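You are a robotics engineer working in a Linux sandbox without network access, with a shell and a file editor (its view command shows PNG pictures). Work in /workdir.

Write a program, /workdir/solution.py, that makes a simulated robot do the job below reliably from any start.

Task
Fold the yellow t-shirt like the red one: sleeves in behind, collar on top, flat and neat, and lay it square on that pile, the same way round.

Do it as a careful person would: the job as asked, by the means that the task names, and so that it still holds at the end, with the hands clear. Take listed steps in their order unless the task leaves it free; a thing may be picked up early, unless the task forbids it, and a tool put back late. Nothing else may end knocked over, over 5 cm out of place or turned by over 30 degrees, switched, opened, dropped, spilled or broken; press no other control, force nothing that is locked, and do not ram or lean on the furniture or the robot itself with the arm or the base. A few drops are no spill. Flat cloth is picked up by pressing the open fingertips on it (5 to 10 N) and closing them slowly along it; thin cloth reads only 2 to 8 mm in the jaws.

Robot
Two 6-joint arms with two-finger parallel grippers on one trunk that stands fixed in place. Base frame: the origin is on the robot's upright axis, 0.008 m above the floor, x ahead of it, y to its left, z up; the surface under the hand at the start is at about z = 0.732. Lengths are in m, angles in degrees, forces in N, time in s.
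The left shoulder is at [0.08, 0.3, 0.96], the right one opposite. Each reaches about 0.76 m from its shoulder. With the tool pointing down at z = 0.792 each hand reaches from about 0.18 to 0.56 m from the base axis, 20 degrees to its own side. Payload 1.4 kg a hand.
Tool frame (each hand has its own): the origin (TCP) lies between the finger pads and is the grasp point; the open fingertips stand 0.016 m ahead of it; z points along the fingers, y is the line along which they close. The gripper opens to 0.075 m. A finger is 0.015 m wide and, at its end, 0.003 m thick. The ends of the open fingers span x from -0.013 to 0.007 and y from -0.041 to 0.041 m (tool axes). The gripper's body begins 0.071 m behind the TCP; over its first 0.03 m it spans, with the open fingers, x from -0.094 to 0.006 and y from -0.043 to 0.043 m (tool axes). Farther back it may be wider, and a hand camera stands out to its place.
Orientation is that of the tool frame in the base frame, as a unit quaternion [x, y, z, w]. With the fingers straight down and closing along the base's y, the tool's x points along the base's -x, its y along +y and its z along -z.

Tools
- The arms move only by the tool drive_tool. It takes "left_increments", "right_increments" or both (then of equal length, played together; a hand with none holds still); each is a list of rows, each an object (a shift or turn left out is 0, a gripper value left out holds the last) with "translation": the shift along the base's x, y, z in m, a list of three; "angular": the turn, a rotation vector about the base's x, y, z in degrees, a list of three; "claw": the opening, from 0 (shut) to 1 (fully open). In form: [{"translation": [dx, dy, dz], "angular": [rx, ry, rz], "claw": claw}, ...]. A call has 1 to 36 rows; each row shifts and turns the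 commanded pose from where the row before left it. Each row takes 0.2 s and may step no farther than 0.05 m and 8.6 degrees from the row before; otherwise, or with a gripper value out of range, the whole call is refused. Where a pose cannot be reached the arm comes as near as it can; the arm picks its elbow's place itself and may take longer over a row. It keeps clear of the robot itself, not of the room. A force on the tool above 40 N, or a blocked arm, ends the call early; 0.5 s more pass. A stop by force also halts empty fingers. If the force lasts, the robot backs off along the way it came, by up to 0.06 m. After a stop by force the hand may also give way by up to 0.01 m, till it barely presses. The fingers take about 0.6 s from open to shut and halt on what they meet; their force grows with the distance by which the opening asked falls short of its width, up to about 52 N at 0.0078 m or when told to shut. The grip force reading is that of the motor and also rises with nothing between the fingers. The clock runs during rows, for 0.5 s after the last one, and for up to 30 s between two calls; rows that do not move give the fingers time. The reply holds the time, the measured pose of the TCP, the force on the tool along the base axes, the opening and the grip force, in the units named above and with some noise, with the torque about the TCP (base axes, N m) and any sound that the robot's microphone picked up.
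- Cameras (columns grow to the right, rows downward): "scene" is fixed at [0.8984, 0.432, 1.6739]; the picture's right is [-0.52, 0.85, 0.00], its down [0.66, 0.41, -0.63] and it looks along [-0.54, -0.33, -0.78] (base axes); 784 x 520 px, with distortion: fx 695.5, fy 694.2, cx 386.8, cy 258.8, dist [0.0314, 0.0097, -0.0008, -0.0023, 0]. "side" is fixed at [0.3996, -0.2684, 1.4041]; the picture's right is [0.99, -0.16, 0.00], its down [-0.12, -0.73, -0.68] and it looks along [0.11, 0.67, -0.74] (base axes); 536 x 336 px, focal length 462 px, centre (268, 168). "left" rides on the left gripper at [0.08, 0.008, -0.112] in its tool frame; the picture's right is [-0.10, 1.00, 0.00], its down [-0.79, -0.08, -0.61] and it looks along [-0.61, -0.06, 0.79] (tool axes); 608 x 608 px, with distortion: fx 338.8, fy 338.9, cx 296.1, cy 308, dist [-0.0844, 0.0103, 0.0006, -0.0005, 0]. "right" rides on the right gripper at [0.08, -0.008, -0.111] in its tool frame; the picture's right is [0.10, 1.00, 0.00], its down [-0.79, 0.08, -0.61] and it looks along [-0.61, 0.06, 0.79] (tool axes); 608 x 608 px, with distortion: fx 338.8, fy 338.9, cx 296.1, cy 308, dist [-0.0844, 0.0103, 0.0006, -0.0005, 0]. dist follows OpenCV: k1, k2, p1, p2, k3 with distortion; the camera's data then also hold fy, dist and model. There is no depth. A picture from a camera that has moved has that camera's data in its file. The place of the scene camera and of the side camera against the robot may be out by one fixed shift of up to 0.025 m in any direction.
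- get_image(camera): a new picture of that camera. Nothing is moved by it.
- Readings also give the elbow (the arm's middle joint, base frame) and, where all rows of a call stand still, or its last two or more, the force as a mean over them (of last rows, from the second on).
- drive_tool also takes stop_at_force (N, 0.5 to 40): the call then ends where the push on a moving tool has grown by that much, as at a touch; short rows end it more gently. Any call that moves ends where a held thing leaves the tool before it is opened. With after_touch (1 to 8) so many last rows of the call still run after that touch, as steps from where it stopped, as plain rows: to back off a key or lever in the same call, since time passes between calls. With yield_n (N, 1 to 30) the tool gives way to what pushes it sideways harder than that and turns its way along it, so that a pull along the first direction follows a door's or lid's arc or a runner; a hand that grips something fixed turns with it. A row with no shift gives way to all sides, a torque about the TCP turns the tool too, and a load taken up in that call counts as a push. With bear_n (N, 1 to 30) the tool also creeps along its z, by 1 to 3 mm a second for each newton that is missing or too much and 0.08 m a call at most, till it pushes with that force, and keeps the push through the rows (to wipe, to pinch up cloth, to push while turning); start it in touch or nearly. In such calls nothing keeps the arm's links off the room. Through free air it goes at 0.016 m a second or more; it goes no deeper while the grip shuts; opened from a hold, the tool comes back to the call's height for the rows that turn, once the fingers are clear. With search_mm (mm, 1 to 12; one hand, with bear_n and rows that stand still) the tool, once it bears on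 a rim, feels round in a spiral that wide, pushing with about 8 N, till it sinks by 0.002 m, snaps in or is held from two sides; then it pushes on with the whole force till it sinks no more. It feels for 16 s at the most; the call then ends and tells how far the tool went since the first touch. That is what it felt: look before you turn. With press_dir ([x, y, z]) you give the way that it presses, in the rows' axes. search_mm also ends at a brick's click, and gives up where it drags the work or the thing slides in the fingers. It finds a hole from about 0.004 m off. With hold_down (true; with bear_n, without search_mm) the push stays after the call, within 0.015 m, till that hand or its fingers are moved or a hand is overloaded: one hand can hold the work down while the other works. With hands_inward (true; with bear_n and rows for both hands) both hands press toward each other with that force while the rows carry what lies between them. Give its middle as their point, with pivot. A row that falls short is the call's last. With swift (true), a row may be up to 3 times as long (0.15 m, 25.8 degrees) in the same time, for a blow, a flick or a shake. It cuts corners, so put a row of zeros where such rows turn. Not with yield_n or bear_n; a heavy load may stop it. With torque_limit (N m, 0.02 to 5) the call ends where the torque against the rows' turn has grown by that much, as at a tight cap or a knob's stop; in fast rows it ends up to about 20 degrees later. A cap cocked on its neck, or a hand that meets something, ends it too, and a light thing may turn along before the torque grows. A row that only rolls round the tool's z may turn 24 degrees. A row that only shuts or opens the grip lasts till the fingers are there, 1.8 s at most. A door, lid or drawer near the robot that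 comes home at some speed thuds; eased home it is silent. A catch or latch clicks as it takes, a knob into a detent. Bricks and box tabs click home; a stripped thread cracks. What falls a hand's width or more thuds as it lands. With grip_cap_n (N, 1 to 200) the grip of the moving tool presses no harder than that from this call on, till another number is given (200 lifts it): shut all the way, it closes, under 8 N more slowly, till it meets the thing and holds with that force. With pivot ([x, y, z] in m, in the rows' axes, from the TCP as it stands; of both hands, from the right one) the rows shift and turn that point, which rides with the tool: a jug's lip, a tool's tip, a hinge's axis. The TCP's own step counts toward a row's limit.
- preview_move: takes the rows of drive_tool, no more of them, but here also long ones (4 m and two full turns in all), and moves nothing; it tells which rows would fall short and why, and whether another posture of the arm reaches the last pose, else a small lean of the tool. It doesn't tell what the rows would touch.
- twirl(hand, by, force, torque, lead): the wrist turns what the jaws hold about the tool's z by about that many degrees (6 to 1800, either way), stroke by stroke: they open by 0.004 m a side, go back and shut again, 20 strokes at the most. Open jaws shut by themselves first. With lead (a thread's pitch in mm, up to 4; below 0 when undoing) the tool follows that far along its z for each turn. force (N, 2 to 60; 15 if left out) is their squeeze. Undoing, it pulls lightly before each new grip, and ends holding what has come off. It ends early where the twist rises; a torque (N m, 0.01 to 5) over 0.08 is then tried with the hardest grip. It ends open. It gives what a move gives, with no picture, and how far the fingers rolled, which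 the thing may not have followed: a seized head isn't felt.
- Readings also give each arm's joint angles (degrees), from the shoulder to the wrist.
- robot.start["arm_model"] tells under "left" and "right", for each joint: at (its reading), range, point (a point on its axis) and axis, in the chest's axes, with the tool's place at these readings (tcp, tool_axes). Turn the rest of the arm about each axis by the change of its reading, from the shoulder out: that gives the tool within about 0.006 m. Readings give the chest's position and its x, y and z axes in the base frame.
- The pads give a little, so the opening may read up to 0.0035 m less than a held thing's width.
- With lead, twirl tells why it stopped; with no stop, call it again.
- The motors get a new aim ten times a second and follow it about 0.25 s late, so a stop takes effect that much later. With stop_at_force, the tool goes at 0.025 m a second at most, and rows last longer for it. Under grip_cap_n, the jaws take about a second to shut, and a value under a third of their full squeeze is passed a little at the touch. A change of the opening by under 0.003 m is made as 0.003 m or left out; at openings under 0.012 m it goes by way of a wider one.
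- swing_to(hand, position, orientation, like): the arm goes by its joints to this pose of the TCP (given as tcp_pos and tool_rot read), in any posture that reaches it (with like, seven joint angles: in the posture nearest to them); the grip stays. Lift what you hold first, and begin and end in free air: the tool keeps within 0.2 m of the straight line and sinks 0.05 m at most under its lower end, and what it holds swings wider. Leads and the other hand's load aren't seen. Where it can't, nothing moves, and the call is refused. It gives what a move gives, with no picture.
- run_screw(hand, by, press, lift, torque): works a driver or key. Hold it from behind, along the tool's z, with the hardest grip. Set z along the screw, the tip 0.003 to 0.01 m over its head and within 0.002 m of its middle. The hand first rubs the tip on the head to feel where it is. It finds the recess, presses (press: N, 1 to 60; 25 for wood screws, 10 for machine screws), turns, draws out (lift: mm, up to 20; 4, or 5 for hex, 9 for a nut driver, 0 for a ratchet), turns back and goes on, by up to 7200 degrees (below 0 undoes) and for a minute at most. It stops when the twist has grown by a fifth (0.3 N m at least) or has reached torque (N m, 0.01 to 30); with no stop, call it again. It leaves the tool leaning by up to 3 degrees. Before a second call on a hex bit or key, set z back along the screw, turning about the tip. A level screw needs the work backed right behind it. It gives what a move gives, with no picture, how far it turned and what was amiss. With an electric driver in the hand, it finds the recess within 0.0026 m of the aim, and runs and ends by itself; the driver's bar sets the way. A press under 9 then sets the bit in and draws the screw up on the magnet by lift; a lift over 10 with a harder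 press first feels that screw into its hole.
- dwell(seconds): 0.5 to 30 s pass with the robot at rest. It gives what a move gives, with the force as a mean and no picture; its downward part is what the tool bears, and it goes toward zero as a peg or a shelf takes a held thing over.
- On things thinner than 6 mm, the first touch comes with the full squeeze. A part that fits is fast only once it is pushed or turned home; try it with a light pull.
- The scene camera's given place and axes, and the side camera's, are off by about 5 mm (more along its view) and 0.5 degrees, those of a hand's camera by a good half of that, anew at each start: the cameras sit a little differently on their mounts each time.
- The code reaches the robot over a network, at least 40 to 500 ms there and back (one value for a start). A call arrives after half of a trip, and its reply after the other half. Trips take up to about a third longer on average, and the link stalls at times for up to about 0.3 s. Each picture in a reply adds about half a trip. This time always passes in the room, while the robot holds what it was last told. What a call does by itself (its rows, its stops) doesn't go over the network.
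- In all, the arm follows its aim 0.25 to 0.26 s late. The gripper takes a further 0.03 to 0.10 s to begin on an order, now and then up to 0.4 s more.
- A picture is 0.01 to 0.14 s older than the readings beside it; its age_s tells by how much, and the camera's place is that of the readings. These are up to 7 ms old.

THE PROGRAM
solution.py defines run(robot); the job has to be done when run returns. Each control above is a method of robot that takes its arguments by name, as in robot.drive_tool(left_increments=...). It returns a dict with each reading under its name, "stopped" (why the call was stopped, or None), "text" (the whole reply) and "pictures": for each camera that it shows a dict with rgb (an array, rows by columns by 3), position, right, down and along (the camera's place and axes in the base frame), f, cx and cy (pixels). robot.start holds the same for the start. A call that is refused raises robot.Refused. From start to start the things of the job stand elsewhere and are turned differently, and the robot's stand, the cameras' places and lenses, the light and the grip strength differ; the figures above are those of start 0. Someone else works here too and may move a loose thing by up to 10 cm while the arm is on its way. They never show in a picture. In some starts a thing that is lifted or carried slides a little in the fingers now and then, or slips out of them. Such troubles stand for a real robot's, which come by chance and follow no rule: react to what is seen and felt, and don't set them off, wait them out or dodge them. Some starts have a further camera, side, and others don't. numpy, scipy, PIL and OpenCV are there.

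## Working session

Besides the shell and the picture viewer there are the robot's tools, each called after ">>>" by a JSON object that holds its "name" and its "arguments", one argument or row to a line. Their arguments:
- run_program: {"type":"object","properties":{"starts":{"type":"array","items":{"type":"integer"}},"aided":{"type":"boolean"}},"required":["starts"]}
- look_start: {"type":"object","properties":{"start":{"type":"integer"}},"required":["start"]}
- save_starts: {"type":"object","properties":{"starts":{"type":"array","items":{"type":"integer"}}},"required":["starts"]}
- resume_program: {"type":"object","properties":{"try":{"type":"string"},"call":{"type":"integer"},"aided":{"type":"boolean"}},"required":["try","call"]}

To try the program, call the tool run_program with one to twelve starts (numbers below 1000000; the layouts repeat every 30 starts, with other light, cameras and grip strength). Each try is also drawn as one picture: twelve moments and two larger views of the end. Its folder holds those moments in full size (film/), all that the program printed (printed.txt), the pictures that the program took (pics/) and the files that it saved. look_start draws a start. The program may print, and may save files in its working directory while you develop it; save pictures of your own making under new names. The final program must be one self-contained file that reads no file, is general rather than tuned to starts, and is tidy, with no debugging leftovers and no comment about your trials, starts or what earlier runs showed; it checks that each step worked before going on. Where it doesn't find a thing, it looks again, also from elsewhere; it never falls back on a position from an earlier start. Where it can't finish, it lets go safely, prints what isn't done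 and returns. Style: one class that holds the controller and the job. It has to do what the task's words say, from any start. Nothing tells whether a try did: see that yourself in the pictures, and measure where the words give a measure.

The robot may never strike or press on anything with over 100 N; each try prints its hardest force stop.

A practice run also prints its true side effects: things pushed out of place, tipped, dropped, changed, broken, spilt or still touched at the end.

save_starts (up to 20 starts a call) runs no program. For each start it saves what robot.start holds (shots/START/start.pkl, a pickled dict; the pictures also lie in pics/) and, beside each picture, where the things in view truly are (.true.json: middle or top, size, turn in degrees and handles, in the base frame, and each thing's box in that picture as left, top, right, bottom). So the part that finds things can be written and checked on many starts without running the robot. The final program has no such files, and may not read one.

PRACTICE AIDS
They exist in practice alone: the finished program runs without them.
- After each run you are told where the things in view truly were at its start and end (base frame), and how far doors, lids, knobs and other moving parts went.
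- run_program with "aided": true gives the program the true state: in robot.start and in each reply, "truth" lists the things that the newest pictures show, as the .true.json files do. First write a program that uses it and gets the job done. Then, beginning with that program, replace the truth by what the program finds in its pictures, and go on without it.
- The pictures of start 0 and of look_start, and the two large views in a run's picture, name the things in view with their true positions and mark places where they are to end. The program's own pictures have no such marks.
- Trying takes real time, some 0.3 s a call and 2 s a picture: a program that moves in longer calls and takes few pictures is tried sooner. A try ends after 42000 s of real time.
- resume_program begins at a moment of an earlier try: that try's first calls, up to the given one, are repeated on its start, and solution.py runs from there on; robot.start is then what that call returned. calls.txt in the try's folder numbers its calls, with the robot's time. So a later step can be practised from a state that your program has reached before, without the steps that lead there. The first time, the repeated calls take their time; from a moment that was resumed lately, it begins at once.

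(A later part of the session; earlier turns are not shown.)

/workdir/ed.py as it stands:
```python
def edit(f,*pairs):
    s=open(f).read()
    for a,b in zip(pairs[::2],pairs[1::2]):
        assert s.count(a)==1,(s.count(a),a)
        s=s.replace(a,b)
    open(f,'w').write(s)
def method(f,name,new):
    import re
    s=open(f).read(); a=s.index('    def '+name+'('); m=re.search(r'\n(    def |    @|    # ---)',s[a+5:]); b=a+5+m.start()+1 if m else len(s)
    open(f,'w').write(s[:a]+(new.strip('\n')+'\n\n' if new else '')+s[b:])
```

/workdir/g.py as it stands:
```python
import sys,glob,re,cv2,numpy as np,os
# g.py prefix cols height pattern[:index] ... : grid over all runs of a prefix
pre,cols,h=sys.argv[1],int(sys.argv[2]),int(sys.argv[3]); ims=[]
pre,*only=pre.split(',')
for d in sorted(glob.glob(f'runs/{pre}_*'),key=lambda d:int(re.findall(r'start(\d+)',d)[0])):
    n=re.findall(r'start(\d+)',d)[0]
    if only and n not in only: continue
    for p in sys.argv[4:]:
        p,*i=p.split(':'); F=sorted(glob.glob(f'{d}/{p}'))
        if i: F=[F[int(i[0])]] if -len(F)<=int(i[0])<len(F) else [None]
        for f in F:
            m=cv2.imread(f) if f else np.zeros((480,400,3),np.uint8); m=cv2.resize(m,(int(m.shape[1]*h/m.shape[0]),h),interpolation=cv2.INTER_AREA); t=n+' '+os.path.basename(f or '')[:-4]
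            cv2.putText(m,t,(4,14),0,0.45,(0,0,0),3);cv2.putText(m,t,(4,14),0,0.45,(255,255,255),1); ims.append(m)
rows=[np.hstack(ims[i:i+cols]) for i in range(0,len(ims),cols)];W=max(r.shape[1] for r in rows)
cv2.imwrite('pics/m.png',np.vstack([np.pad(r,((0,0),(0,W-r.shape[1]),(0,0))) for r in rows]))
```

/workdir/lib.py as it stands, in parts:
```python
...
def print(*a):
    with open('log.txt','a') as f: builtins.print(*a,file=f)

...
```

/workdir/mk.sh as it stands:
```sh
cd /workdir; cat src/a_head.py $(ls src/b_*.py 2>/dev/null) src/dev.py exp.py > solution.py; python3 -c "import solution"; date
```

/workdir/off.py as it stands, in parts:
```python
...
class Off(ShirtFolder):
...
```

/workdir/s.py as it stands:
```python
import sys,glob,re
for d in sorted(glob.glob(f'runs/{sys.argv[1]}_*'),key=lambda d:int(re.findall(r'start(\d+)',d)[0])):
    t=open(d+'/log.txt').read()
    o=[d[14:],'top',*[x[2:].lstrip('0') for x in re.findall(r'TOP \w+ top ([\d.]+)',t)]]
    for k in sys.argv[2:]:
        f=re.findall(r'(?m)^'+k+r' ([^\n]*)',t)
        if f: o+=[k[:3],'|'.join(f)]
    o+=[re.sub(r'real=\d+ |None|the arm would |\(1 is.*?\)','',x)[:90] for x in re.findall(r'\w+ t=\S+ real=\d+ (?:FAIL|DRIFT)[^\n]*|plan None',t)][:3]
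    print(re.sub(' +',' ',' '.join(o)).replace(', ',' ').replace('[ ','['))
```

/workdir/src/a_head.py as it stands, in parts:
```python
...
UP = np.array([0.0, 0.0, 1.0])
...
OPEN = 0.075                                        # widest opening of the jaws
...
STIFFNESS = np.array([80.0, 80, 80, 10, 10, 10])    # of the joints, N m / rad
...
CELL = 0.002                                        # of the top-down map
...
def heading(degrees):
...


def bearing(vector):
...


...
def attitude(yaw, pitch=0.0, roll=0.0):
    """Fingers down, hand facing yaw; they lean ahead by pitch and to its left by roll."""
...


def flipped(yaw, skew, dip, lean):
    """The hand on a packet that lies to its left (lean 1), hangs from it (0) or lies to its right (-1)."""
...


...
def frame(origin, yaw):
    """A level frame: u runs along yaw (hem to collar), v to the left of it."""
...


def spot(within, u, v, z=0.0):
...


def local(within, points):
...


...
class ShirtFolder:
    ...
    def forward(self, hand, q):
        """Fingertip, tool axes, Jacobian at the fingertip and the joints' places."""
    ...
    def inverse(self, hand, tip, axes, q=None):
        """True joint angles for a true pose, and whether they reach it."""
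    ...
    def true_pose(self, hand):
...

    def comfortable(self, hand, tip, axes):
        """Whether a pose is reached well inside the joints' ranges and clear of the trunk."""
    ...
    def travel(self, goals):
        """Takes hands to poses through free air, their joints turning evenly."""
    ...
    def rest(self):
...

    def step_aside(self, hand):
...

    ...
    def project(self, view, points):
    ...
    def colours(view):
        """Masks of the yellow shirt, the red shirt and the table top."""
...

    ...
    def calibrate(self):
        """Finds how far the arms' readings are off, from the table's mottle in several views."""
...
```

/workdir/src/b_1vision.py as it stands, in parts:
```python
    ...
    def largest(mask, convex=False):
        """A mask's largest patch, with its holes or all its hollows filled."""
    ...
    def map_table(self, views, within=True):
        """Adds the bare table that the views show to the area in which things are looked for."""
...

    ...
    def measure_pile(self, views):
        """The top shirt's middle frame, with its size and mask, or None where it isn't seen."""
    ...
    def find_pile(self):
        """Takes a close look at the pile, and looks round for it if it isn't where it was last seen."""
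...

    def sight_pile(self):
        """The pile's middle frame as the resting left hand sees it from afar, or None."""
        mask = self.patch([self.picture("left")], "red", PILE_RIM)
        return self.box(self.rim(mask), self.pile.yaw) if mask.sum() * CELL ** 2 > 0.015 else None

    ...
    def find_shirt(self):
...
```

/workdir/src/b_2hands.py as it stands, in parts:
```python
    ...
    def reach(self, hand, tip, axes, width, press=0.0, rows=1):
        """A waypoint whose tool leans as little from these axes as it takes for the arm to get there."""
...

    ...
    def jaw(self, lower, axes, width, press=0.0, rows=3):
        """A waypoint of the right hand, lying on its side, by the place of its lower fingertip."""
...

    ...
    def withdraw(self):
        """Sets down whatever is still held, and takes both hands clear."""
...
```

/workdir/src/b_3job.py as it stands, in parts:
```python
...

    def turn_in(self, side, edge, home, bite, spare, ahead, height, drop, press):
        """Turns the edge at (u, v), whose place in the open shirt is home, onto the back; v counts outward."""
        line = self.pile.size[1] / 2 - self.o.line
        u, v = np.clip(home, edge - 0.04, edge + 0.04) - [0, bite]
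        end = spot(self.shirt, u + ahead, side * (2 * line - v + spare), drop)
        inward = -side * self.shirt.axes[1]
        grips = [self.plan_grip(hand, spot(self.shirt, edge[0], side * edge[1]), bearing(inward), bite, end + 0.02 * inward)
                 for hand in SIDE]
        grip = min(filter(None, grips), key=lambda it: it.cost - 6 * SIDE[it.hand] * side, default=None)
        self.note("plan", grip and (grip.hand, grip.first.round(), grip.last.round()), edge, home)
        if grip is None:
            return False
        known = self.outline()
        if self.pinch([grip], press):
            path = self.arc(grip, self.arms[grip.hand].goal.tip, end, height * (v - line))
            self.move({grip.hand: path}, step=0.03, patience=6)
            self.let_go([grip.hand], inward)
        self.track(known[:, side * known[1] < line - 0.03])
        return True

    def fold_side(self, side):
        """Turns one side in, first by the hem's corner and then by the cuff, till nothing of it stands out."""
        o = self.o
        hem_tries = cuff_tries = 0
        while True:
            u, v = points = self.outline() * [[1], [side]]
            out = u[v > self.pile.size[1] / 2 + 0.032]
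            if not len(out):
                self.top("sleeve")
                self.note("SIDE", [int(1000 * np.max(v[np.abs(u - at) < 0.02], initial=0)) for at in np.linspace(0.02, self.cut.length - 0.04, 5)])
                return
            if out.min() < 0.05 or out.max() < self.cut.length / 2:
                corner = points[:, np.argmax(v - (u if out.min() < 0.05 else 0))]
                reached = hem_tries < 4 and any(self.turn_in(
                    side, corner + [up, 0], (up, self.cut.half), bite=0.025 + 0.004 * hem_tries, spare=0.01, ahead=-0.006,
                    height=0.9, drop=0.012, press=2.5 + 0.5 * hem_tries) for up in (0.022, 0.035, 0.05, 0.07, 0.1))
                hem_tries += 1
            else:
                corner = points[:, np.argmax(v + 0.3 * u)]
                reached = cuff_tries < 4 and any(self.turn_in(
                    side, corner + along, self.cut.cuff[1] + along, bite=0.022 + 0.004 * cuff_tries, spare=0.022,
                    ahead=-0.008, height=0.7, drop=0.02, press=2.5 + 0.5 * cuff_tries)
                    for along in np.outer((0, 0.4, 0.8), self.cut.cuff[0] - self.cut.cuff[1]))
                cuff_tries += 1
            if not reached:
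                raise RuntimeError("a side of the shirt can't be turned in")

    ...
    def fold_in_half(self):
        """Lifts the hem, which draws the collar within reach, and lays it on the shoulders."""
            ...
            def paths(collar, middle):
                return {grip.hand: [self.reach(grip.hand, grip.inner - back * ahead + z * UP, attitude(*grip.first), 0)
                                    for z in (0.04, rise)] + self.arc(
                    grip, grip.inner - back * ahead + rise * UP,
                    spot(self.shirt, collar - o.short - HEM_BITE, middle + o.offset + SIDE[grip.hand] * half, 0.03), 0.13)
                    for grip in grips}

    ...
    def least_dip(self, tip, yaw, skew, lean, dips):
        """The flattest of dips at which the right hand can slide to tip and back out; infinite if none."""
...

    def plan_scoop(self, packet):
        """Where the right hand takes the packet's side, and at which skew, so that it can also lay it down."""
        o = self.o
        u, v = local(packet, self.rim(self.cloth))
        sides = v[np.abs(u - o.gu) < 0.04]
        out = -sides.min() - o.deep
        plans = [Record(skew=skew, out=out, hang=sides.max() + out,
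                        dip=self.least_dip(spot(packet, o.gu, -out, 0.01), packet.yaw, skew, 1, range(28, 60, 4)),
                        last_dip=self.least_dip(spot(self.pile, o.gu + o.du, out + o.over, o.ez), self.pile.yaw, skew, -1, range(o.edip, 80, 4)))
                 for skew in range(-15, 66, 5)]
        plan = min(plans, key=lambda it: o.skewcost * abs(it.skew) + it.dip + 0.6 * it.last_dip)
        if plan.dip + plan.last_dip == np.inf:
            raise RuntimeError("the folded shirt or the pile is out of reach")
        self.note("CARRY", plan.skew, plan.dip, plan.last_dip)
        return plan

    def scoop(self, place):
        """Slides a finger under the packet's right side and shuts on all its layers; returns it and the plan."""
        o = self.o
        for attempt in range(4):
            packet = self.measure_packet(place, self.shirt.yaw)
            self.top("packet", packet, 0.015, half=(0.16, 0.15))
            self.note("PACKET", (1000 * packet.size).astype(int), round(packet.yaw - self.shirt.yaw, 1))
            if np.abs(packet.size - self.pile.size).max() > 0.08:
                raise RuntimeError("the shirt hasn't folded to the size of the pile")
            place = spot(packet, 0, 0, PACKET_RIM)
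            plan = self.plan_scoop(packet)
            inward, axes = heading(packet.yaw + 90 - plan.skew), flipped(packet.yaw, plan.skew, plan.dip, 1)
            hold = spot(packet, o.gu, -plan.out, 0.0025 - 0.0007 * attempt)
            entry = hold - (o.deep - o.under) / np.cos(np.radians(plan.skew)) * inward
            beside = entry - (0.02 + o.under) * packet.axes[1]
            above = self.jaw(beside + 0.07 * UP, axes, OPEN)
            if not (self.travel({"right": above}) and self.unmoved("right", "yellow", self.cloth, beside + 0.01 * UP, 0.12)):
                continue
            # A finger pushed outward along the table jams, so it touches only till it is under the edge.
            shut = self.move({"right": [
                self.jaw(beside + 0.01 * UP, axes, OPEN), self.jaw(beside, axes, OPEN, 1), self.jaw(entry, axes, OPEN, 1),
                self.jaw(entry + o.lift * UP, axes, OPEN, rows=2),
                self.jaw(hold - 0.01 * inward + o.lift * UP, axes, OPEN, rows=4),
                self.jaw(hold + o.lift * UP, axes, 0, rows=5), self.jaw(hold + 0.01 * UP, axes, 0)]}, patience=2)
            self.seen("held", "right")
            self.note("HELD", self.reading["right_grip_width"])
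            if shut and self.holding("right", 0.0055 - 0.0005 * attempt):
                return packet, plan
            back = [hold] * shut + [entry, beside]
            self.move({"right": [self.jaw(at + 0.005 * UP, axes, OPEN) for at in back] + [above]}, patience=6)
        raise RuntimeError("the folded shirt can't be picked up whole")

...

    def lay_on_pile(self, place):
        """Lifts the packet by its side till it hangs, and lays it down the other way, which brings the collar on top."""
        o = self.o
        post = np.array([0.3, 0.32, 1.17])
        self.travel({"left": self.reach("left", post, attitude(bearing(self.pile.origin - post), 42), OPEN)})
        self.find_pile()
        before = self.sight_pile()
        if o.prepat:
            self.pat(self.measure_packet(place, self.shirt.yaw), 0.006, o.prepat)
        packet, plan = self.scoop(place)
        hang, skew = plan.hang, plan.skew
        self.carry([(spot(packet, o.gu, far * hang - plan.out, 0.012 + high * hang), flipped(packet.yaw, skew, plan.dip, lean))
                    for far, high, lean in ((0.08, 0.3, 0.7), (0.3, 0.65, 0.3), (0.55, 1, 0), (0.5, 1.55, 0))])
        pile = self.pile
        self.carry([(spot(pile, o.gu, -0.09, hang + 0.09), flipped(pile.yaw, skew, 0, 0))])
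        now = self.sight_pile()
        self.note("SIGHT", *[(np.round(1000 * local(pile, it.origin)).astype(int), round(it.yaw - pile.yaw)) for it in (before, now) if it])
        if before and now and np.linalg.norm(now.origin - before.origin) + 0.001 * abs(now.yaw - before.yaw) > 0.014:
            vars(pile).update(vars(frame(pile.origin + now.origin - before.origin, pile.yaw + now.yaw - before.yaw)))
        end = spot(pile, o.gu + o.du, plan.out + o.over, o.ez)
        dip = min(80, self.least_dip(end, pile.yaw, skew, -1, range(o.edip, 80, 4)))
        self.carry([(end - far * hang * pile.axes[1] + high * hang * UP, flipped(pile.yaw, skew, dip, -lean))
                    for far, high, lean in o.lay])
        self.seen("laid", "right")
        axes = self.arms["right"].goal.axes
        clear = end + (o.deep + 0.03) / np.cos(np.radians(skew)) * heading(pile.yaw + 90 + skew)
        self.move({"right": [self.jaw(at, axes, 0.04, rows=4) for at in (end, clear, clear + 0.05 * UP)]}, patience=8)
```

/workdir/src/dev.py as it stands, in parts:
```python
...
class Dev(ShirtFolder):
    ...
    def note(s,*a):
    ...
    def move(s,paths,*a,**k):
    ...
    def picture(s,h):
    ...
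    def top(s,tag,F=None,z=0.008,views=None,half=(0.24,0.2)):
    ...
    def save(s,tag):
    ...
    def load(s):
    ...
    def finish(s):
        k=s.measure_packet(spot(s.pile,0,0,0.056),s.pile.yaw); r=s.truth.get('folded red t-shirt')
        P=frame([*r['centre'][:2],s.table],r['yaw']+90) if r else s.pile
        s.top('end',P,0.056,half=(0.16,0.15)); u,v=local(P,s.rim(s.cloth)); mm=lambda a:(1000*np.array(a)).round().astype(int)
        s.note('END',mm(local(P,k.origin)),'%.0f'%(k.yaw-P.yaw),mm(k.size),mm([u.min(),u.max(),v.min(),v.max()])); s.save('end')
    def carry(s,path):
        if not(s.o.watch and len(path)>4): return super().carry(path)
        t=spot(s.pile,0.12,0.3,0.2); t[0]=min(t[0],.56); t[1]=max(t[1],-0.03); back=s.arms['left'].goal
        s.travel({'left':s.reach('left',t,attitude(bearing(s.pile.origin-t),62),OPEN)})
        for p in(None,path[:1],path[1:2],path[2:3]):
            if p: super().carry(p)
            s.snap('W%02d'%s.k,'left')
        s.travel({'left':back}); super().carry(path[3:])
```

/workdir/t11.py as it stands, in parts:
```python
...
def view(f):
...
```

```bash
cd /workdir && cat > t14.py <<'E'
from off import *
c=Off(0); c.table=.74
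for y,yaw in((.07,2),(-.1,-15),(.1,-17),(0,8)):
  pk=frame([.44,y,c.table],yaw)
  for sk in(0,20,40,55):
    tip=spot(pk,.028-.04*np.tan(np.radians(sk)),-.1,0.003); q,_=c.inverse('right',tip,flipped(pk.yaw,sk,28,1)); J=c.forward('right',q)[2][:3]; K=np.linalg.inv(J@np.diag(1/STIFFNESS)@J.T)
    r=bearing(tip-c.arms['right'].point[0])
    print(y,yaw,sk,'tang %d:'%(r-yaw),*['%d:%.2f/%.0f'%(a,-F[2]/np.hypot(*F[:2]),np.linalg.norm(F)) for a in(-40,-20,0,10,20,30,40,50) for F in[K@heading(yaw+90+a)*.028]])
E
python3 t14.py
```

```text
0.07 2 0 tang 31: -40:0.34/15 -20:0.33/15 0:0.32/14 10:0.31/13 20:0.29/12 30:0.27/10 40:0.23/8 50:0.17/7
0.07 2 20 tang 32: -40:0.45/21 -20:0.44/22 0:0.42/20 10:0.40/18 20:0.38/16 30:0.36/13 40:0.31/10 50:0.21/7
0.07 2 40 tang 33: -40:0.55/35 -20:0.54/34 0:0.52/29 10:0.51/25 20:0.49/20 30:0.46/15 40:0.38/10 50:0.11/5
0.07 2 55 tang 35: -40:0.59/40 -20:0.58/37 0:0.57/29 10:0.55/24 20:0.53/18 30:0.48/12 40:0.27/6 50:-0.37/5
-0.1 -15 0 tang 29: -40:0.36/18 -20:0.36/20 0:0.35/20 10:0.34/19 20:0.34/17 30:0.32/15 40:0.31/13 50:0.27/10
-0.1 -15 20 tang 30: -40:0.42/27 -20:0.41/29 0:0.40/28 10:0.39/26 20:0.38/23 30:0.37/19 40:0.35/15 50:0.31/11
-0.1 -15 40 tang 31: -40:0.53/38 -20:0.52/38 0:0.50/33 10:0.49/30 20:0.47/25 30:0.45/20 40:0.40/14 50:0.27/8
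-0.1 -15 55 tang 33: -40:0.92/31 -20:0.89/31 0:0.84/28 10:0.81/25 20:0.77/21 30:0.71/17 40:0.60/12 50:0.36/8
0.1 -17 0 tang 55: -40:0.49/19 -20:0.47/22 0:0.46/23 10:0.45/22 20:0.44/21 30:0.42/19 40:0.41/17 50:0.38/14
0.1 -17 20 tang 56: -40:0.57/33 -20:0.56/36 0:0.55/35 10:0.54/33 20:0.54/30 30:0.53/26 40:0.51/21 50:0.48/16
0.1 -17 40 tang 58: -40:0.60/42 -20:0.59/42 0:0.59/38 10:0.59/34 20:0.58/29 30:0.57/23 40:0.56/17 50:0.50/10
0.1 -17 55 tang 61: -40:0.61/41 -20:0.61/39 0:0.62/33 10:0.62/28 20:0.62/22 30:0.61/16 40:0.57/10 50:0.24/5
0 8 0 tang 17: -40:0.33/13 -20:0.33/13 0:0.31/12 10:0.29/11 20:0.27/9 30:0.23/8 40:0.16/7 50:0.07/6
0 8 20 tang 18: -40:0.36/18 -20:0.35/18 0:0.33/16 10:0.32/14 20:0.30/12 30:0.26/10 40:0.20/7 50:0.06/5
0 8 40 tang 19: -40:0.48/28 -20:0.47/26 0:0.44/22 10:0.42/19 20:0.39/15 30:0.34/11 40:0.20/7 50:-0.17/4
0 8 55 tang 20: -40:0.55/36 -20:0.53/33 0:0.51/25 10:0.49/20 20:0.45/15 30:0.35/9 40:0.01/5 50:-0.54/6
```

```bash
cd /workdir && cat > e.py <<'E'
from ed import *
f='src/b_1vision.py'
method(f,'sight_pile','''
    def look_across(self, height, pitch):
        """A picture of the pile from its left side, taken by the left hand from so high above the table."""
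        tip = np.clip(spot(self.pile, 0, 0.33, height), [0.33, -0.04, 0], [0.5, 0.3, 2])
        self.travel({"left": self.reach("left", tip, attitude(bearing(self.pile.origin - tip), pitch), OPEN)})
        self.rest()
        return self.picture("left")
''')
s=open(f).read()+'''
    def measure_hang(self, view):
        """How deep the packet is held, how far it hangs below the fingertips and how far ahead its lower edge is."""
        tip = self.true_pose("right").tip
        down, ahead = np.mgrid[-0.08:0.24:CELL, -0.18:0.18:CELL]
        pixels = self.project(view, tip + ahead[..., None] * self.pile.axes[0] - down[..., None] * UP)
        mask = self.largest(cv2.remap(self.colours(view).yellow.astype(np.uint8), *np.float32(pixels), cv2.INTER_NEAREST)) > 0
        self.side_view(view, pixels, mask)
        if mask.sum() * CELL ** 2 < 0.015:
            return None
        length = np.percentile(np.where(mask, down, 0).max(0)[mask.any(0)], 65)
        edge = ahead[mask & (down > length - 0.04)]
        return Record(depth=-np.min(down[mask & (np.abs(ahead) < 0.045)], initial=0), length=length,
                      ahead=(edge.min() + edge.max()) / 2)
'''
open(f,'w').write(s)
f='src/b_2hands.py'
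method(f,'pat','''
    def pat(self, packet):
        """Flattens the shirt on the pile with the right hand's fingertips."""
        def tips(yaw):
            within = frame(spot(packet, -0.008, 0, 0.048), yaw)
            return [spot(within, u, v) for u in (0.062, 0, -0.062) for v in (0.045, -0.045)]

        yaw = max(packet.yaw + np.array([0, -90, 90]),
                  key=lambda it: sum(self.comfortable("right", tip, attitude(it)) for tip in tips(it)))
        path = [self.reach("right", tip + z * UP, attitude(yaw), 0.05, press, rows)
                for tip in tips(yaw) for z, press, rows in ((0.055, 0, 2), (0, 7, 4), (0, 7, 2), (0.055, 0, 3))]
        if self.travel({"right": path[0]}):
            self.move({"right": path[1:]}, patience=8)
''')
f='src/b_3job.py'
edit(f,'''0.0025 - 0.0007 * attempt)
            entry = hold - (o.deep - o.under) / np.cos(np.radians(plan.skew)) * inward
            beside = entry - (0.02 + o.under) * packet.axes[1]
''','''glide)
            beside = hold - (o.deep + 0.016) / np.cos(np.radians(plan.skew)) * inward
''','''        for attempt in range(4):
            packet = self.measure_packet''','''        glide = o.glide       # a fingertip that is pushed outward jams if it touches the table
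        for attempt in range(4):
            packet = self.measure_packet''',
'''            # A finger pushed outward along the table jams, so it touches only till it is under the edge.
            shut = self.move({"right": [
                self.jaw(beside + 0.01 * UP, axes, OPEN), self.jaw(beside, axes, OPEN, 1), self.jaw(entry, axes, OPEN, 1),
                self.jaw(entry + o.lift * UP, axes, OPEN, rows=2),
                self.jaw(hold - 0.01 * inward + o.lift * UP, axes, OPEN, rows=4),
                self.jaw(hold + o.lift * UP, axes, 0, rows=5), self.jaw(hold + 0.01 * UP, axes, 0)]}, patience=2)
''','''            shut = self.move({"right": [
                self.jaw(beside + 0.01 * UP, axes, OPEN), self.jaw(beside, axes, OPEN),
                self.jaw(hold - 0.01 * inward, axes, OPEN, rows=7),
                self.jaw(hold, axes, 0, rows=5), self.jaw(hold + 0.006 * UP, axes, 0)]}, patience=2)
            if shut and o.squeeze:
                self.reading = self.robot.drive_tool(right_increments=[{"claw": 0}] * 2)
''','''self.note("HELD", self.reading["right_grip_width"])''','''self.note("HELD", self.reading["right_grip_width"], self.reading["right_finger_force"])''',
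'''            back = [hold] * shut + [entry, beside]
''','''            glide += -0.002 if shut else 0.002
            back = [hold] * shut + [beside]
''',
'''        plan = min(plans, key=lambda it: o.skewcost * abs(it.skew) + it.dip + 0.6 * it.last_dip)
''','''        touch = spot(self.pile, o.gu, -0.1, 0.19)
        plan = min(plans, key=lambda it: o.skewcost * abs(it.skew) + it.dip + 0.6 * it.last_dip
                   - 8 * self.comfortable("right", touch, flipped(self.pile.yaw, it.skew, 0, 0)))
''',
'spot(self.pile, o.gu + o.du, out + o.over, o.ez)','spot(self.pile, o.gu + o.du, out + 0.012, o.ez)')
method(f,'lay_on_pile','''
    def hover(self, skew):
        """Holds the packet over the pile's right edge, which is checked to be still there; returns how it hangs."""
        for _ in range(3):
            pile = self.pile
            self.carry([(spot(pile, self.o.gu, -0.12, 0.255), flipped(pile.yaw, skew, 0, 0))])
            now = self.measure_pile([self.look_across(0.4, 40)])
            self.note("SIGHT", now and (np.round(1000 * local(pile, now.origin)).astype(int).tolist(), round(now.yaw - pile.yaw), (1000 * now.size).astype(int).tolist()))
            if now and np.linalg.norm(now.origin - pile.origin) > 0.04:
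                self.pile, now.size = now, pile.size
                continue
            hang = self.measure_hang(self.look_across(0.24, 70))
            if hang:
                self.note("HANG", *[int(1000 * x) for x in vars(hang).values()])
                return hang
        raise RuntimeError("the folded shirt can't be lined up with the pile")

    def lay_on_pile(self, place):
        """Lifts the packet by its side till it hangs, and lays it down the other way, which brings the collar on top."""
        o = self.o
        self.step_aside("left")
        self.find_pile()
        packet, plan = self.scoop(place)
        skew = plan.skew
        self.carry([(spot(packet, o.gu, far * plan.hang - plan.out, 0.012 + high * plan.hang), flipped(packet.yaw, skew, plan.dip, lean))
                    for far, high, lean in ((0.08, 0.3, 0.7), (0.3, 0.65, 0.3), (0.55, 1, 0), (0.5, 1.45, 0), (0, 1.8, 0))])
        hang = self.hover(skew)
        pile = self.pile
        edge, flat = -pile.size[1] / 2, (pile.size[1] + packet.size[1]) / 2 - np.clip(hang.depth, 0.02, o.deep) + o.over
        end = spot(pile, o.gu + o.du, edge + flat, o.ez)
        first = -o.bu - np.clip(hang.ahead, -0.06, 0.02) if o.comp else o.gu + o.du
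        dip = min(80, self.least_dip(end, pile.yaw, skew, -1, range(o.edip, 80, 4)))
        self.carry([(spot(pile, first + lean * (o.gu + o.du - first), edge + a + b * flat, 0.045 + c + d * hang.length),
                     flipped(pile.yaw, skew, dip, -lean)) for a, b, c, d, lean in o.lay] + [(end, flipped(pile.yaw, skew, dip, -1))])
        axes = self.arms["right"].goal.axes
        clear = end + (o.deep + 0.03) / np.cos(np.radians(skew)) * heading(pile.yaw + 90 + skew)
        self.move({"right": [self.jaw(at, axes, 0.04, rows=4) for at in (end, clear, clear + 0.05 * UP)]}, patience=8)
''')
f='src/dev.py'
s=open(f).read(); s=s[:s.index('    def carry(s')]+'''    def side_view(s,view,pixels,mask):
        im=cv2.remap(view.rgb,*np.float32(pixels),cv2.INTER_LINEAR); im[40,::2]=255; im[::2,90]=255; cv2.imwrite('H.jpg',cv2.resize(im,None,fx=2,fy=2)[...,::-1])
    def carry(s,path):
        if len(path)<6: return super().carry(path)
        for p in(path[:3],path[3:4]):
            super().carry(p); v=s.picture('left'); s.k+=1; z,u=np.mgrid[.24:-.08:-.001,-.16:.16:.001]
            cv2.imwrite('W%02d.jpg'%s.k,cv2.remap(v.rgb,*np.float32(s.project(v,spot(s.pile,0,-.07)+u[...,None]*s.pile.axes[0]+z[...,None]*UP)),cv2.INTER_CUBIC)[...,::-1])
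        s.step_aside('left'); super().carry(path[4:])
'''
open(f,'w').write(s)
edit(f,"s.save('end')","s.save('end'); return k")
E
python3 e.py; cat > exp.py <<'E'
TRIP=((-0.035,0,0.025,1,0),(-0.035,0,-0.005,1,0),(0.015,0,-0.025,1,0.15),(0,0.42,0,0.6,0.5),(0,0.72,0,0.33,0.9))
DROP=((-0.012,0,0.025,1,0),(-0.012,0,0,1,0),(0.008,0,-0.03,1,0.12),(0,0.33,0,0.55,0.5),(0,0.65,0,0.3,0.9))
BASE=dict(line=0.007,short=0.028,offset=0.007,gu=0.024,skewcost=0.35,edip=20,deep=0.048,glide=0.006,ez=0.069,over=0.004,du=-0.004,bu=0.015,comp=1,lay=TRIP,squeeze=1)
V={2:dict(),13:dict(lay=DROP,glide=0.008),4:dict(lay=DROP),15:dict(glide=0.008),6:dict(),18:dict(lay=DROP),12:dict(glide=0.01),9:dict(lay=DROP,glide=0.008),14:dict(),17:dict(lay=DROP,glide=0.01),19:dict(glide=0.008),7:dict(lay=DROP)}
def run(robot):
    c=Dev(robot); c.o=Record(**{**BASE,**V.get(c.n%30,{})}); c.show=()
    try:
        if not c.load():
            views=c.calibrate(); c.map_table(views); c.pile=c.measure_pile(views); c.find_pile(); c.find_shirt()
            for side in(-1,1): c.fold_side(side)
            c.save('strip'); c.place=c.fold_in_half(); c.save('half')
        c.lay_on_pile(c.place); c.pat(c.finish()); c.finish()
    except RuntimeError as e: print(e)
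    c.withdraw()
E
sh mk.sh
```

```text
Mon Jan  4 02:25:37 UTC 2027
```

>>> {"name": "resume_program", "arguments": {
  "try": "018_start122",
  "call": 114,
  "aided": true
}}

```text
start 122: the program ran to its end; ended at 292 s after 39 calls; force stops 0; side effects: none; picture: runs/023_start122/film.png
truly, at the start (base frame, m): yellow t-shirt middle [0.448, 0.079, 0.737], its own corners (two of the hem, then the upper outer ends) [[0.253, -0.084, 0.736], [0.234, 0.217, 0.737], [0.535, 0.315, 0.737], [0.563, -0.144, 0.737]], the middle of its top edge [0.628, 0.09, 0.736], 100% lying open; folded red t-shirt middle [0.545, -0.316, 0.765], turned -116.0 degrees
truly, at the end (base frame, m): yellow t-shirt middle [0.533, -0.316, 0.785], its own corners (two of the hem, then the upper outer ends) [[0.606, -0.358, 0.785], [0.485, -0.407, 0.736], [0.586, -0.303, 0.785], [0.531, -0.355, 0.784]], the middle of its top edge [0.616, -0.378, 0.778], 31% lying open; folded red t-shirt middle [0.545, -0.316, 0.765], turned -116.0 degrees; folded white t-shirt middle [0.546, -0.311, 0.744], turned -119.0 degrees
```

```bash
cd /workdir; python3 s.py 023 CARRY HELD SIGHT HANG END; cat runs/023*/printed.txt | tail -5; python3 g.py 023 6 270 'H.jpg' 'W*' 'T*end*'
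```

```text
122 top 42 79 74 CAR 55 28 20 HEL 0.0074 9.5 SIG ([-3 -6] -1 [167 162]) HAN 24 180 35 END [-3 -18] -14 [205 214] [-115 94 -119 104]|[-5 -22] -14 [209 213] [-118 95 -123 99]
```

View /workdir/pics/m.png

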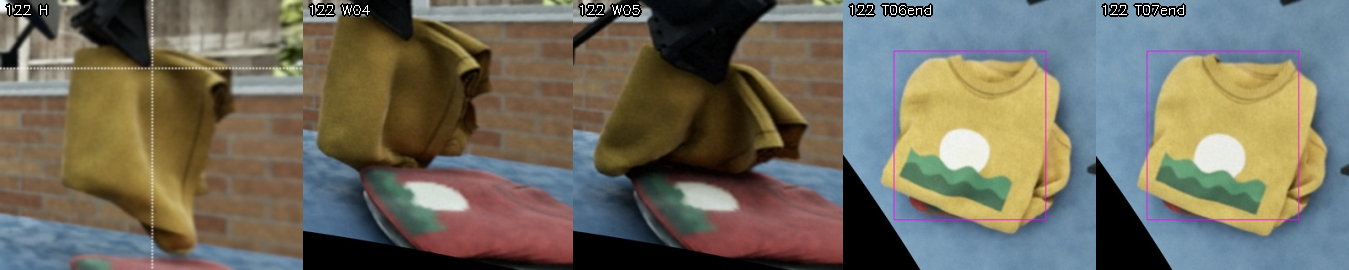

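```bash
cd /workdir && cat > e.py <<'E'
from ed import *
f='src/b_3job.py'
edit(f,'def turn_in(self, side, edge, home, bite,','def turn_in(self, side, edge, home, line, bite,',
'''        line = self.pile.size[1] / 2 - self.o.line
        u, v = np.clip''','''        u, v = np.clip''',
'''        hem_tries = cuff_tries = 0
''','''        hem_tries = cuff_tries = 0
        line = self.pile.size[1] / 2 - o.line
''','(up, self.cut.half), bite','(up, self.cut.half), line - o.taper[side > 0], bite',
'self.cut.cuff[1] + along, bite','self.cut.cuff[1] + along, line, bite',
'middle + o.offset +','middle + o.offset - sum(o.taper) / 2 +')
E
python3 e.py; python3 - <<'E'
import re
s=open('/workdir/exp.py').read()
s=s.replace("squeeze=1)","squeeze=0,taper=(0,0))")
s=re.sub(r"V=\{.*\n","""T=dict(taper=(-0.012,0.048),line=0.003); M=dict(taper=(-0.005,0.022),line=0.005)
V={152:dict(T,gu=0.035),182:dict(M,gu=0.035),212:dict(gu=0.05),157:dict(T,lay=DROP,gu=0.035),187:dict(M,lay=DROP),217:dict(gu=0.045),163:dict(T,lay=DROP,glide=0.008,gu=0.035),154:dict(lay=DROP),165:dict(M,glide=0.008),162:dict(glide=0.01),164:dict(T,glide=0.008,gu=0.035),169:dict(lay=DROP,glide=0.01,gu=0.045)}
""",s).replace("c.n%30","c.n")
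open('/workdir/exp.py','w').write(s)
E
sh mk.sh
```

```text
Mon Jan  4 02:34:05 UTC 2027
```

>>> {"name": "run_program", "arguments": {
  "starts": [152,182,212,157,187,217,163,154,165,162,164,169],
  "aided": true
}}

```text
start 152: the program ran to its end; ended at 276 s after 152 calls; force stops 0; side effects: none; picture: runs/024_start152/film.png
truly, at the start (base frame, m): yellow t-shirt middle [0.448, 0.079, 0.735], its own corners (two of the hem, then the upper outer ends) [[0.253, -0.084, 0.734], [0.234, 0.217, 0.735], [0.535, 0.315, 0.735], [0.563, -0.145, 0.735]], the middle of its top edge [0.628, 0.09, 0.734], 100% lying open; folded red t-shirt middle [0.545, -0.316, 0.763], turned -116.0 degrees; folded white t-shirt middle [0.546, -0.311, 0.742], turned -119.0 degrees
truly, at the end (base frame, m): yellow t-shirt middle [0.521, -0.305, 0.782], its own corners (two of the hem, then the upper outer ends) [[0.596, -0.277, 0.775], [0.507, -0.401, 0.762], [0.516, -0.357, 0.774], [0.531, -0.337, 0.789]], the middle of its top edge [0.615, -0.356, 0.775], 34% lying open; folded red t-shirt middle [0.545, -0.316, 0.763], turned -116.0 degrees; folded white t-shirt middle [0.546, -0.311, 0.742], turned -119.0 degrees

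start 182: the program ran to its end; ended at 263 s after 152 calls; force stops 0; side effects: none; picture: runs/024_start182/film.png
truly, at the start (base frame, m): yellow t-shirt middle [0.448, 0.079, 0.733], its own corners (two of the hem, then the upper outer ends) [[0.253, -0.084, 0.733], [0.234, 0.217, 0.734], [0.535, 0.315, 0.734], [0.563, -0.144, 0.734]], the middle of its top edge [0.628, 0.09, 0.733], 100% lying open; folded red t-shirt middle [0.545, -0.316, 0.762], turned -116.0 degrees; folded white t-shirt middle [0.546, -0.311, 0.741], turned -119.0 degrees
truly, at the end (base frame, m): yellow t-shirt middle [0.521, -0.315, 0.779], its own corners (two of the hem, then the upper outer ends) [[0.598, -0.347, 0.773], [0.503, -0.404, 0.737], [0.481, -0.381, 0.764], [0.537, -0.347, 0.79]], the middle of its top edge [0.587, -0.358, 0.784], 30% lying open; folded red t-shirt middle [0.545, -0.316, 0.762], turned -116.0 degrees; folded white t-shirt middle [0.546, -0.311, 0.741], turned -119.0 degrees

start 212: the program ran to its end; ended at 308 s after 152 calls; force stops 0; side effects: none; picture: runs/024_start212/film.png
truly, at the start (base frame, m): yellow t-shirt middle [0.448, 0.079, 0.752], its own corners (two of the hem, then the upper outer ends) [[0.253, -0.084, 0.752], [0.234, 0.217, 0.752], [0.535, 0.315, 0.753], [0.563, -0.144, 0.753]], the middle of its top edge [0.628, 0.09, 0.751], 100% lying open; folded red t-shirt middle [0.545, -0.316, 0.78], turned -116.0 degrees; folded white t-shirt middle [0.546, -0.311, 0.76], turned -119.0 degrees
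truly, at the end (base frame, m): yellow t-shirt middle [0.543, -0.302, 0.802], its own corners (two of the hem, then the upper outer ends) [[0.619, -0.328, 0.793], [0.512, -0.408, 0.751], [0.589, -0.271, 0.801], [0.542, -0.354, 0.802]], the middle of its top edge [0.636, -0.352, 0.792], 30% lying open; folded red t-shirt middle [0.545, -0.316, 0.78], turned -116.0 degrees; folded white t-shirt middle [0.546, -0.311, 0.76], turned -119.0 degrees

start 157: the program ran to its end; ended at 278 s after 154 calls; force stops 0; side effects: none; picture: runs/024_start157/film.png
truly, at the start (base frame, m): yellow t-shirt middle [0.487, 0.091, 0.74], its own corners (two of the hem, then the upper outer ends) [[0.252, -0.005, 0.739], [0.325, 0.287, 0.74], [0.642, 0.29, 0.74], [0.529, -0.157, 0.74]], the middle of its top edge [0.662, 0.048, 0.739], 100% lying open; folded red t-shirt middle [0.506, -0.295, 0.768], turned -48.0 degrees; folded white t-shirt middle [0.505, -0.292, 0.747], turned -51.0 degrees
truly, at the end (base frame, m): yellow t-shirt middle [0.503, -0.336, 0.782], its own corners (two of the hem, then the upper outer ends) [[0.533, -0.214, 0.792], [0.571, -0.377, 0.743], [0.618, -0.362, 0.747], [0.532, -0.33, 0.793]], the middle of its top edge [0.56, -0.288, 0.78], 31% lying open; folded red t-shirt middle [0.506, -0.295, 0.768], turned -48.0 degrees; folded white t-shirt middle [0.505, -0.292, 0.747], turned -51.0 degrees

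start 187: the program ran to its end; ended at 256 s after 155 calls; force stops 0; side effects: none; picture: runs/024_start187/film.png
truly, at the start (base frame, m): yellow t-shirt middle [0.487, 0.091, 0.747], its own corners (two of the hem, then the upper outer ends) [[0.252, -0.005, 0.746], [0.325, 0.287, 0.747], [0.642, 0.29, 0.747], [0.529, -0.157, 0.747]], the middle of its top edge [0.662, 0.048, 0.746], 100% lying open; folded red t-shirt middle [0.506, -0.295, 0.775], turned -48.0 degrees; folded white t-shirt middle [0.505, -0.292, 0.754], turned -51.0 degrees
truly, at the end (base frame, m): yellow t-shirt middle [0.491, -0.306, 0.797], its own corners (two of the hem, then the upper outer ends) [[0.541, -0.225, 0.791], [0.597, -0.345, 0.758], [0.457, -0.26, 0.794], [0.535, -0.326, 0.8]], the middle of its top edge [0.573, -0.244, 0.787], 29% lying open; folded red t-shirt middle [0.506, -0.295, 0.775], turned -48.0 degrees; folded white t-shirt middle [0.505, -0.292, 0.754], turned -51.0 degrees

start 217: the program ran to its end; ended at 320 s after 154 calls; force stops 0; side effects: none; picture: runs/024_start217/film.png
truly, at the start (base frame, m): yellow t-shirt middle [0.487, 0.091, 0.746], its own corners (two of the hem, then the upper outer ends) [[0.252, -0.005, 0.745], [0.325, 0.287, 0.746], [0.642, 0.29, 0.746], [0.529, -0.157, 0.746]], the middle of its top edge [0.662, 0.048, 0.745], 100% lying open; folded red t-shirt middle [0.506, -0.295, 0.774], turned -48.0 degrees; folded white t-shirt middle [0.505, -0.292, 0.753], turned -51.0 degrees
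truly, at the end (base frame, m): yellow t-shirt middle [0.48, -0.306, 0.795], its own corners (two of the hem, then the upper outer ends) [[0.521, -0.227, 0.798], [0.603, -0.345, 0.78], [0.473, -0.277, 0.789], [0.526, -0.316, 0.797]], the middle of its top edge [0.55, -0.234, 0.789], 30% lying open; folded red t-shirt middle [0.506, -0.295, 0.774], turned -48.0 degrees; folded white t-shirt middle [0.505, -0.292, 0.753], turned -51.0 degrees

start 163: the program ran to its end; ended at 308 s after 160 calls; force stops 0; side effects: none; picture: runs/024_start163/film.png
truly, at the start (base frame, m): yellow t-shirt middle [0.408, 0.089, 0.737], its own corners (two of the hem, then the upper outer ends) [[0.206, -0.065, 0.736], [0.2, 0.236, 0.737], [0.505, 0.321, 0.737], [0.513, -0.139, 0.737]], the middle of its top edge [0.588, 0.093, 0.736], 100% lying open; folded red t-shirt middle [0.492, -0.323, 0.765], turned -116.0 degrees; folded white t-shirt middle [0.494, -0.32, 0.744], turned -119.0 degrees
truly, at the end (base frame, m): yellow t-shirt middle [0.495, -0.306, 0.784], its own corners (two of the hem, then the upper outer ends) [[0.481, -0.223, 0.778], [0.569, -0.276, 0.78], [0.513, -0.306, 0.776], [0.515, -0.31, 0.788]], the middle of its top edge [0.516, -0.21, 0.739], 32% lying open; folded red t-shirt middle [0.492, -0.323, 0.765], turned -116.0 degrees; folded white t-shirt middle [0.494, -0.32, 0.744], turned -119.0 degrees

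start 154: the program ran to its end; ended at 298 s after 160 calls; force stops 0; side effects: none; picture: runs/024_start154/film.png
truly, at the start (base frame, m): yellow t-shirt middle [0.422, 0.039, 0.739], its own corners (two of the hem, then the upper outer ends) [[0.243, -0.141, 0.738], [0.197, 0.157, 0.739], [0.487, 0.282, 0.739], [0.558, -0.173, 0.739]], the middle of its top edge [0.6, 0.067, 0.738], 100% lying open; folded red t-shirt middle [0.391, -0.372, 0.767], turned -114.0 degrees; folded white t-shirt middle [0.392, -0.368, 0.746], turned -117.0 degrees
truly, at the end (base frame, m): yellow t-shirt middle [0.367, -0.371, 0.786], its own corners (two of the hem, then the upper outer ends) [[0.45, -0.391, 0.784], [0.338, -0.452, 0.763], [0.382, -0.41, 0.778], [0.386, -0.385, 0.784]], the middle of its top edge [0.457, -0.426, 0.783], 31% lying open; folded red t-shirt middle [0.391, -0.372, 0.767], turned -114.0 degrees; folded white t-shirt middle [0.392, -0.368, 0.746], turned -117.0 degrees

start 165: the program ran to its end; ended at 239 s after 143 calls; force stops 0; side effects: none; picture: runs/024_start165/film.png
truly, at the start (base frame, m): yellow t-shirt middle [0.512, 0.019, 0.748], its own corners (two of the hem, then the upper outer ends) [[0.324, -0.152, 0.747], [0.293, 0.147, 0.748], [0.589, 0.258, 0.748], [0.637, -0.2, 0.748]], the middle of its top edge [0.692, 0.037, 0.747], 100% lying open; folded red t-shirt middle [0.355, -0.411, 0.776], turned -115.0 degrees; folded white t-shirt middle [0.358, -0.409, 0.755], turned -118.0 degrees
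truly, at the end (base frame, m): yellow t-shirt middle [0.339, -0.401, 0.8], its own corners (two of the hem, then the upper outer ends) [[0.431, -0.414, 0.788], [0.319, -0.511, 0.764], [0.377, -0.387, 0.798], [0.341, -0.443, 0.805]], the middle of its top edge [0.427, -0.457, 0.789], 28% lying open; folded red t-shirt middle [0.355, -0.411, 0.776], turned -115.0 degrees; folded white t-shirt middle [0.358, -0.408, 0.755], turned -118.0 degrees

start 162: the program ran to its end; ended at 294 s after 172 calls; force stops 0; side effects: none; picture: runs/024_start162/film.png
truly, at the start (base frame, m): yellow t-shirt middle [0.398, 0.018, 0.744], its own corners (two of the hem, then the upper outer ends) [[0.203, -0.145, 0.744], [0.184, 0.156, 0.745], [0.485, 0.254, 0.745], [0.513, -0.205, 0.745]], the middle of its top edge [0.578, 0.029, 0.744], 100% lying open; folded red t-shirt middle [0.271, -0.335, 0.773], turned -95.0 degrees; folded white t-shirt middle [0.276, -0.33, 0.752], turned -97.0 degrees
truly, at the end (base frame, m): yellow t-shirt middle [0.253, -0.339, 0.794], its own corners (two of the hem, then the upper outer ends) [[0.355, -0.312, 0.786], [0.285, -0.414, 0.789], [0.292, -0.423, 0.785], [0.261, -0.363, 0.802]], the middle of its top edge [0.325, -0.35, 0.784], 28% lying open; folded red t-shirt middle [0.271, -0.335, 0.773], turned -95.0 degrees; folded white t-shirt middle [0.276, -0.33, 0.752], turned -97.0 degrees

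start 164: the program ran to its end; ended at 221 s after 135 calls; force stops 0; side effects: none; picture: runs/024_start164/film.png
truly, at the start (base frame, m): yellow t-shirt middle [0.476, 0.041, 0.732], its own corners (two of the hem, then the upper outer ends) [[0.286, -0.129, 0.732], [0.257, 0.171, 0.733], [0.554, 0.28, 0.733], [0.599, -0.178, 0.733]], the middle of its top edge [0.655, 0.058, 0.732], 100% lying open; folded red t-shirt middle [0.457, -0.337, 0.761], turned -71.0 degrees; folded white t-shirt middle [0.46, -0.327, 0.74], turned -73.0 degrees
truly, at the end (base frame, m): yellow t-shirt middle [0.389, -0.237, 0.77], its own corners (two of the hem, then the upper outer ends) [[0.364, -0.314, 0.792], [0.475, -0.284, 0.8], [0.505, -0.316, 0.776], [0.403, -0.23, 0.771]], the middle of its top edge [0.379, -0.3, 0.779], 22% lying open; folded red t-shirt middle [0.457, -0.337, 0.761], turned -71.0 degrees; folded white t-shirt middle [0.46, -0.327, 0.74], turned -73.0 degrees
the arm was stopped on its way to the pile

start 169: the program ran to its end; ended at 318 s after 157 calls; force stops 0; side effects: none; picture: runs/024_start169/film.png
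truly, at the start (base frame, m): yellow t-shirt middle [0.468, -0.022, 0.745], its own corners (two of the hem, then the upper outer ends) [[0.253, -0.158, 0.744], [0.274, 0.142, 0.745], [0.585, 0.2, 0.745], [0.553, -0.259, 0.745]], the middle of its top edge [0.648, -0.035, 0.744], 100% lying open; folded red t-shirt middle [0.41, -0.453, 0.773], turned -74.0 degrees; folded white t-shirt middle [0.414, -0.443, 0.752], turned -77.0 degrees
truly, at the end (base frame, m): yellow t-shirt middle [0.417, -0.478, 0.795], its own corners (two of the hem, then the upper outer ends) [[0.475, -0.422, 0.787], [0.443, -0.558, 0.756], [0.507, -0.513, 0.785], [0.419, -0.483, 0.789]], the middle of its top edge [0.499, -0.452, 0.785], 27% lying open; folded red t-shirt middle [0.41, -0.453, 0.773], turned -74.0 degrees; folded white t-shirt middle [0.414, -0.443, 0.752], turned -77.0 degrees
```

```bash
cd /workdir; python3 s.py 024 PACKET CARRY HELD SIGHT HANG END | cut -c1-290; python3 g.py 024 8 175 'T*packet*:-1' 'H.jpg:0' 'W*:1' 'T*end*:1'
```

```text
152 top 24 42 47 85 75 PAC [191 193] -1.2 CAR 55 28 20 HEL 0.0073 12.7 SIG ([14 6] -78 [130 140]) HAN 11 215 18 END [-11 -5] -10 [204 232] [-130 84 -108 120]|[-12 -8] -9 [201 229] [-128 81 -111 116]
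154 top 29 35 40 86 76 PAC [199 193] -4.9 CAR 40 28 20 HEL 0.0077 14.8 SIG ([18 40] 50 [129 221])|([-44 -9] -46 [184 182])|([-6 19] 174 [186 144]) HAN 30 227 27 END [-6 -12] -10 [201 210] [-116 85 -111 105]|[-10 -10] -6 [201 204] [-115 84 -110 100]
157 top 24 38 40 84 71 PAC [201 182] -1.4 CAR 0 28 20 HEL 0.0073 29.3 SIG ([4 10] 3 [182 178]) HAN 36 238 12 END [-16 -28] -1 [177 215] [-106 75 -135 78]|[-19 -29] -1 [182 211] [-112 74 -135 77]
162 top 30 32 37 89 76 PAC [196 176] -0.6 CAR 10 28 28 HEL 0.006 8.9 SIG ([-1 8] 95 [170 185]) HAN 27 238 3 END [-4 -8] -1 [174 211] [-92 84 -113 98]|[-4 -7] -1 [175 210] [-92 84 -112 98] pat t=279.7 FAIL ["row 1 (row 1: meet the robot's body; short by 0.051 m and 1.0 degrees)" travel t=28
163 top 27 40 48 115 83 PAC [201 190] -1.3 CAR 50 28 20 HEL 0.0073 10.2 SIG ([6 46] 60 [110 214])|([-49 -1] 30 [179 176])|([-2 4] 0 [179 168]) HAN 24 236 -74 END [3 20] 94 [174 220] [-106 114 -68 108]|[0 17] 98 [184 219] [-105 112 -75 112]
164 top 21 46 45 PAC [194 195] 1.4 CAR 15 28 20 HEL 0.0069 16.1 SIG ([-1 40] -177 [183 112]) carry t=202.5 FAIL ['row 1 (row 1: joint 4 at its end ; short by 0.046 m and 8.0 degrees)' withdraw t=210.9 DRIFT withdraw t=212.8 DRIFT
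165 top 24 39 37 90 79 PAC [200 183] -2.0 CAR 30 28 20 HEL 0.0067 39.8 SIG ([-7 3] 4 [181 186]) HAN 36 202 -6 END [1 -11] -5 [192 192] [-95 92 -108 93]|[-7 -10] -5 [196 191] [-107 92 -107 91]
169 top 25 35 35 110 85 PAC [197 181] -0.7 CAR 15 28 20 HEL 0.007 6.5 SIG ([3 16] 11 [178 180]) HAN 24 223 7 END [16 -33] 44 [232 168] [-109 93 -125 82]|[17 -34] 45 [230 171] [-107 94 -130 82]
182 top 26 33 41 91 79 PAC [198 183] -1.4 CAR 55 28 20 HEL 0.0072 10.4 SIG ([24 31] 46 [122 194]) HAN 24 228 48 END [-11 -11] -20 [163 241] [-109 88 -116 105]|[-15 -19] -16 [178 232] [-115 88 -119 101]
187 top 30 30 40 91 74 PAC [203 164] 0.0 CAR 20 28 20 HEL 0.0076 46.1 SIG ([4 10] 2 [183 178]) HAN 32 174 -36 END [-2 -13] 1 [188 192] [-97 91 -109 83]|[-9 -9] -1 [198 188] [-108 91 -102 86] pinch t=86.5 FAIL ['row 2 (row 2: the arm is stretched; short by 0.003 m and 1.0 degrees)' pinch t=
212 top 26 28 45 115 89 PAC [198 175] -2.7 CAR 55 28 20 HEL 0.0071 12.2 SIG ([-4 -13] 0 [165 145]) HAN 22 198 -6 END [1 -2] -5 [211 210] [-109 103 -104 106]|[0 -3] -9 [209 212] [-111 99 -104 111]
217 top 25 25 38 120 74 PAC [208 195] 0.4 CAR 0 28 20 HEL 0.0077 28.4 SIG ([5 8] 3 [183 179]) HAN 27 180 -16 END [-9 2] -6 [195 204] [-110 85 -105 101]|[-16 -3] -1 [198 208] [-116 82 -108 101]
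```

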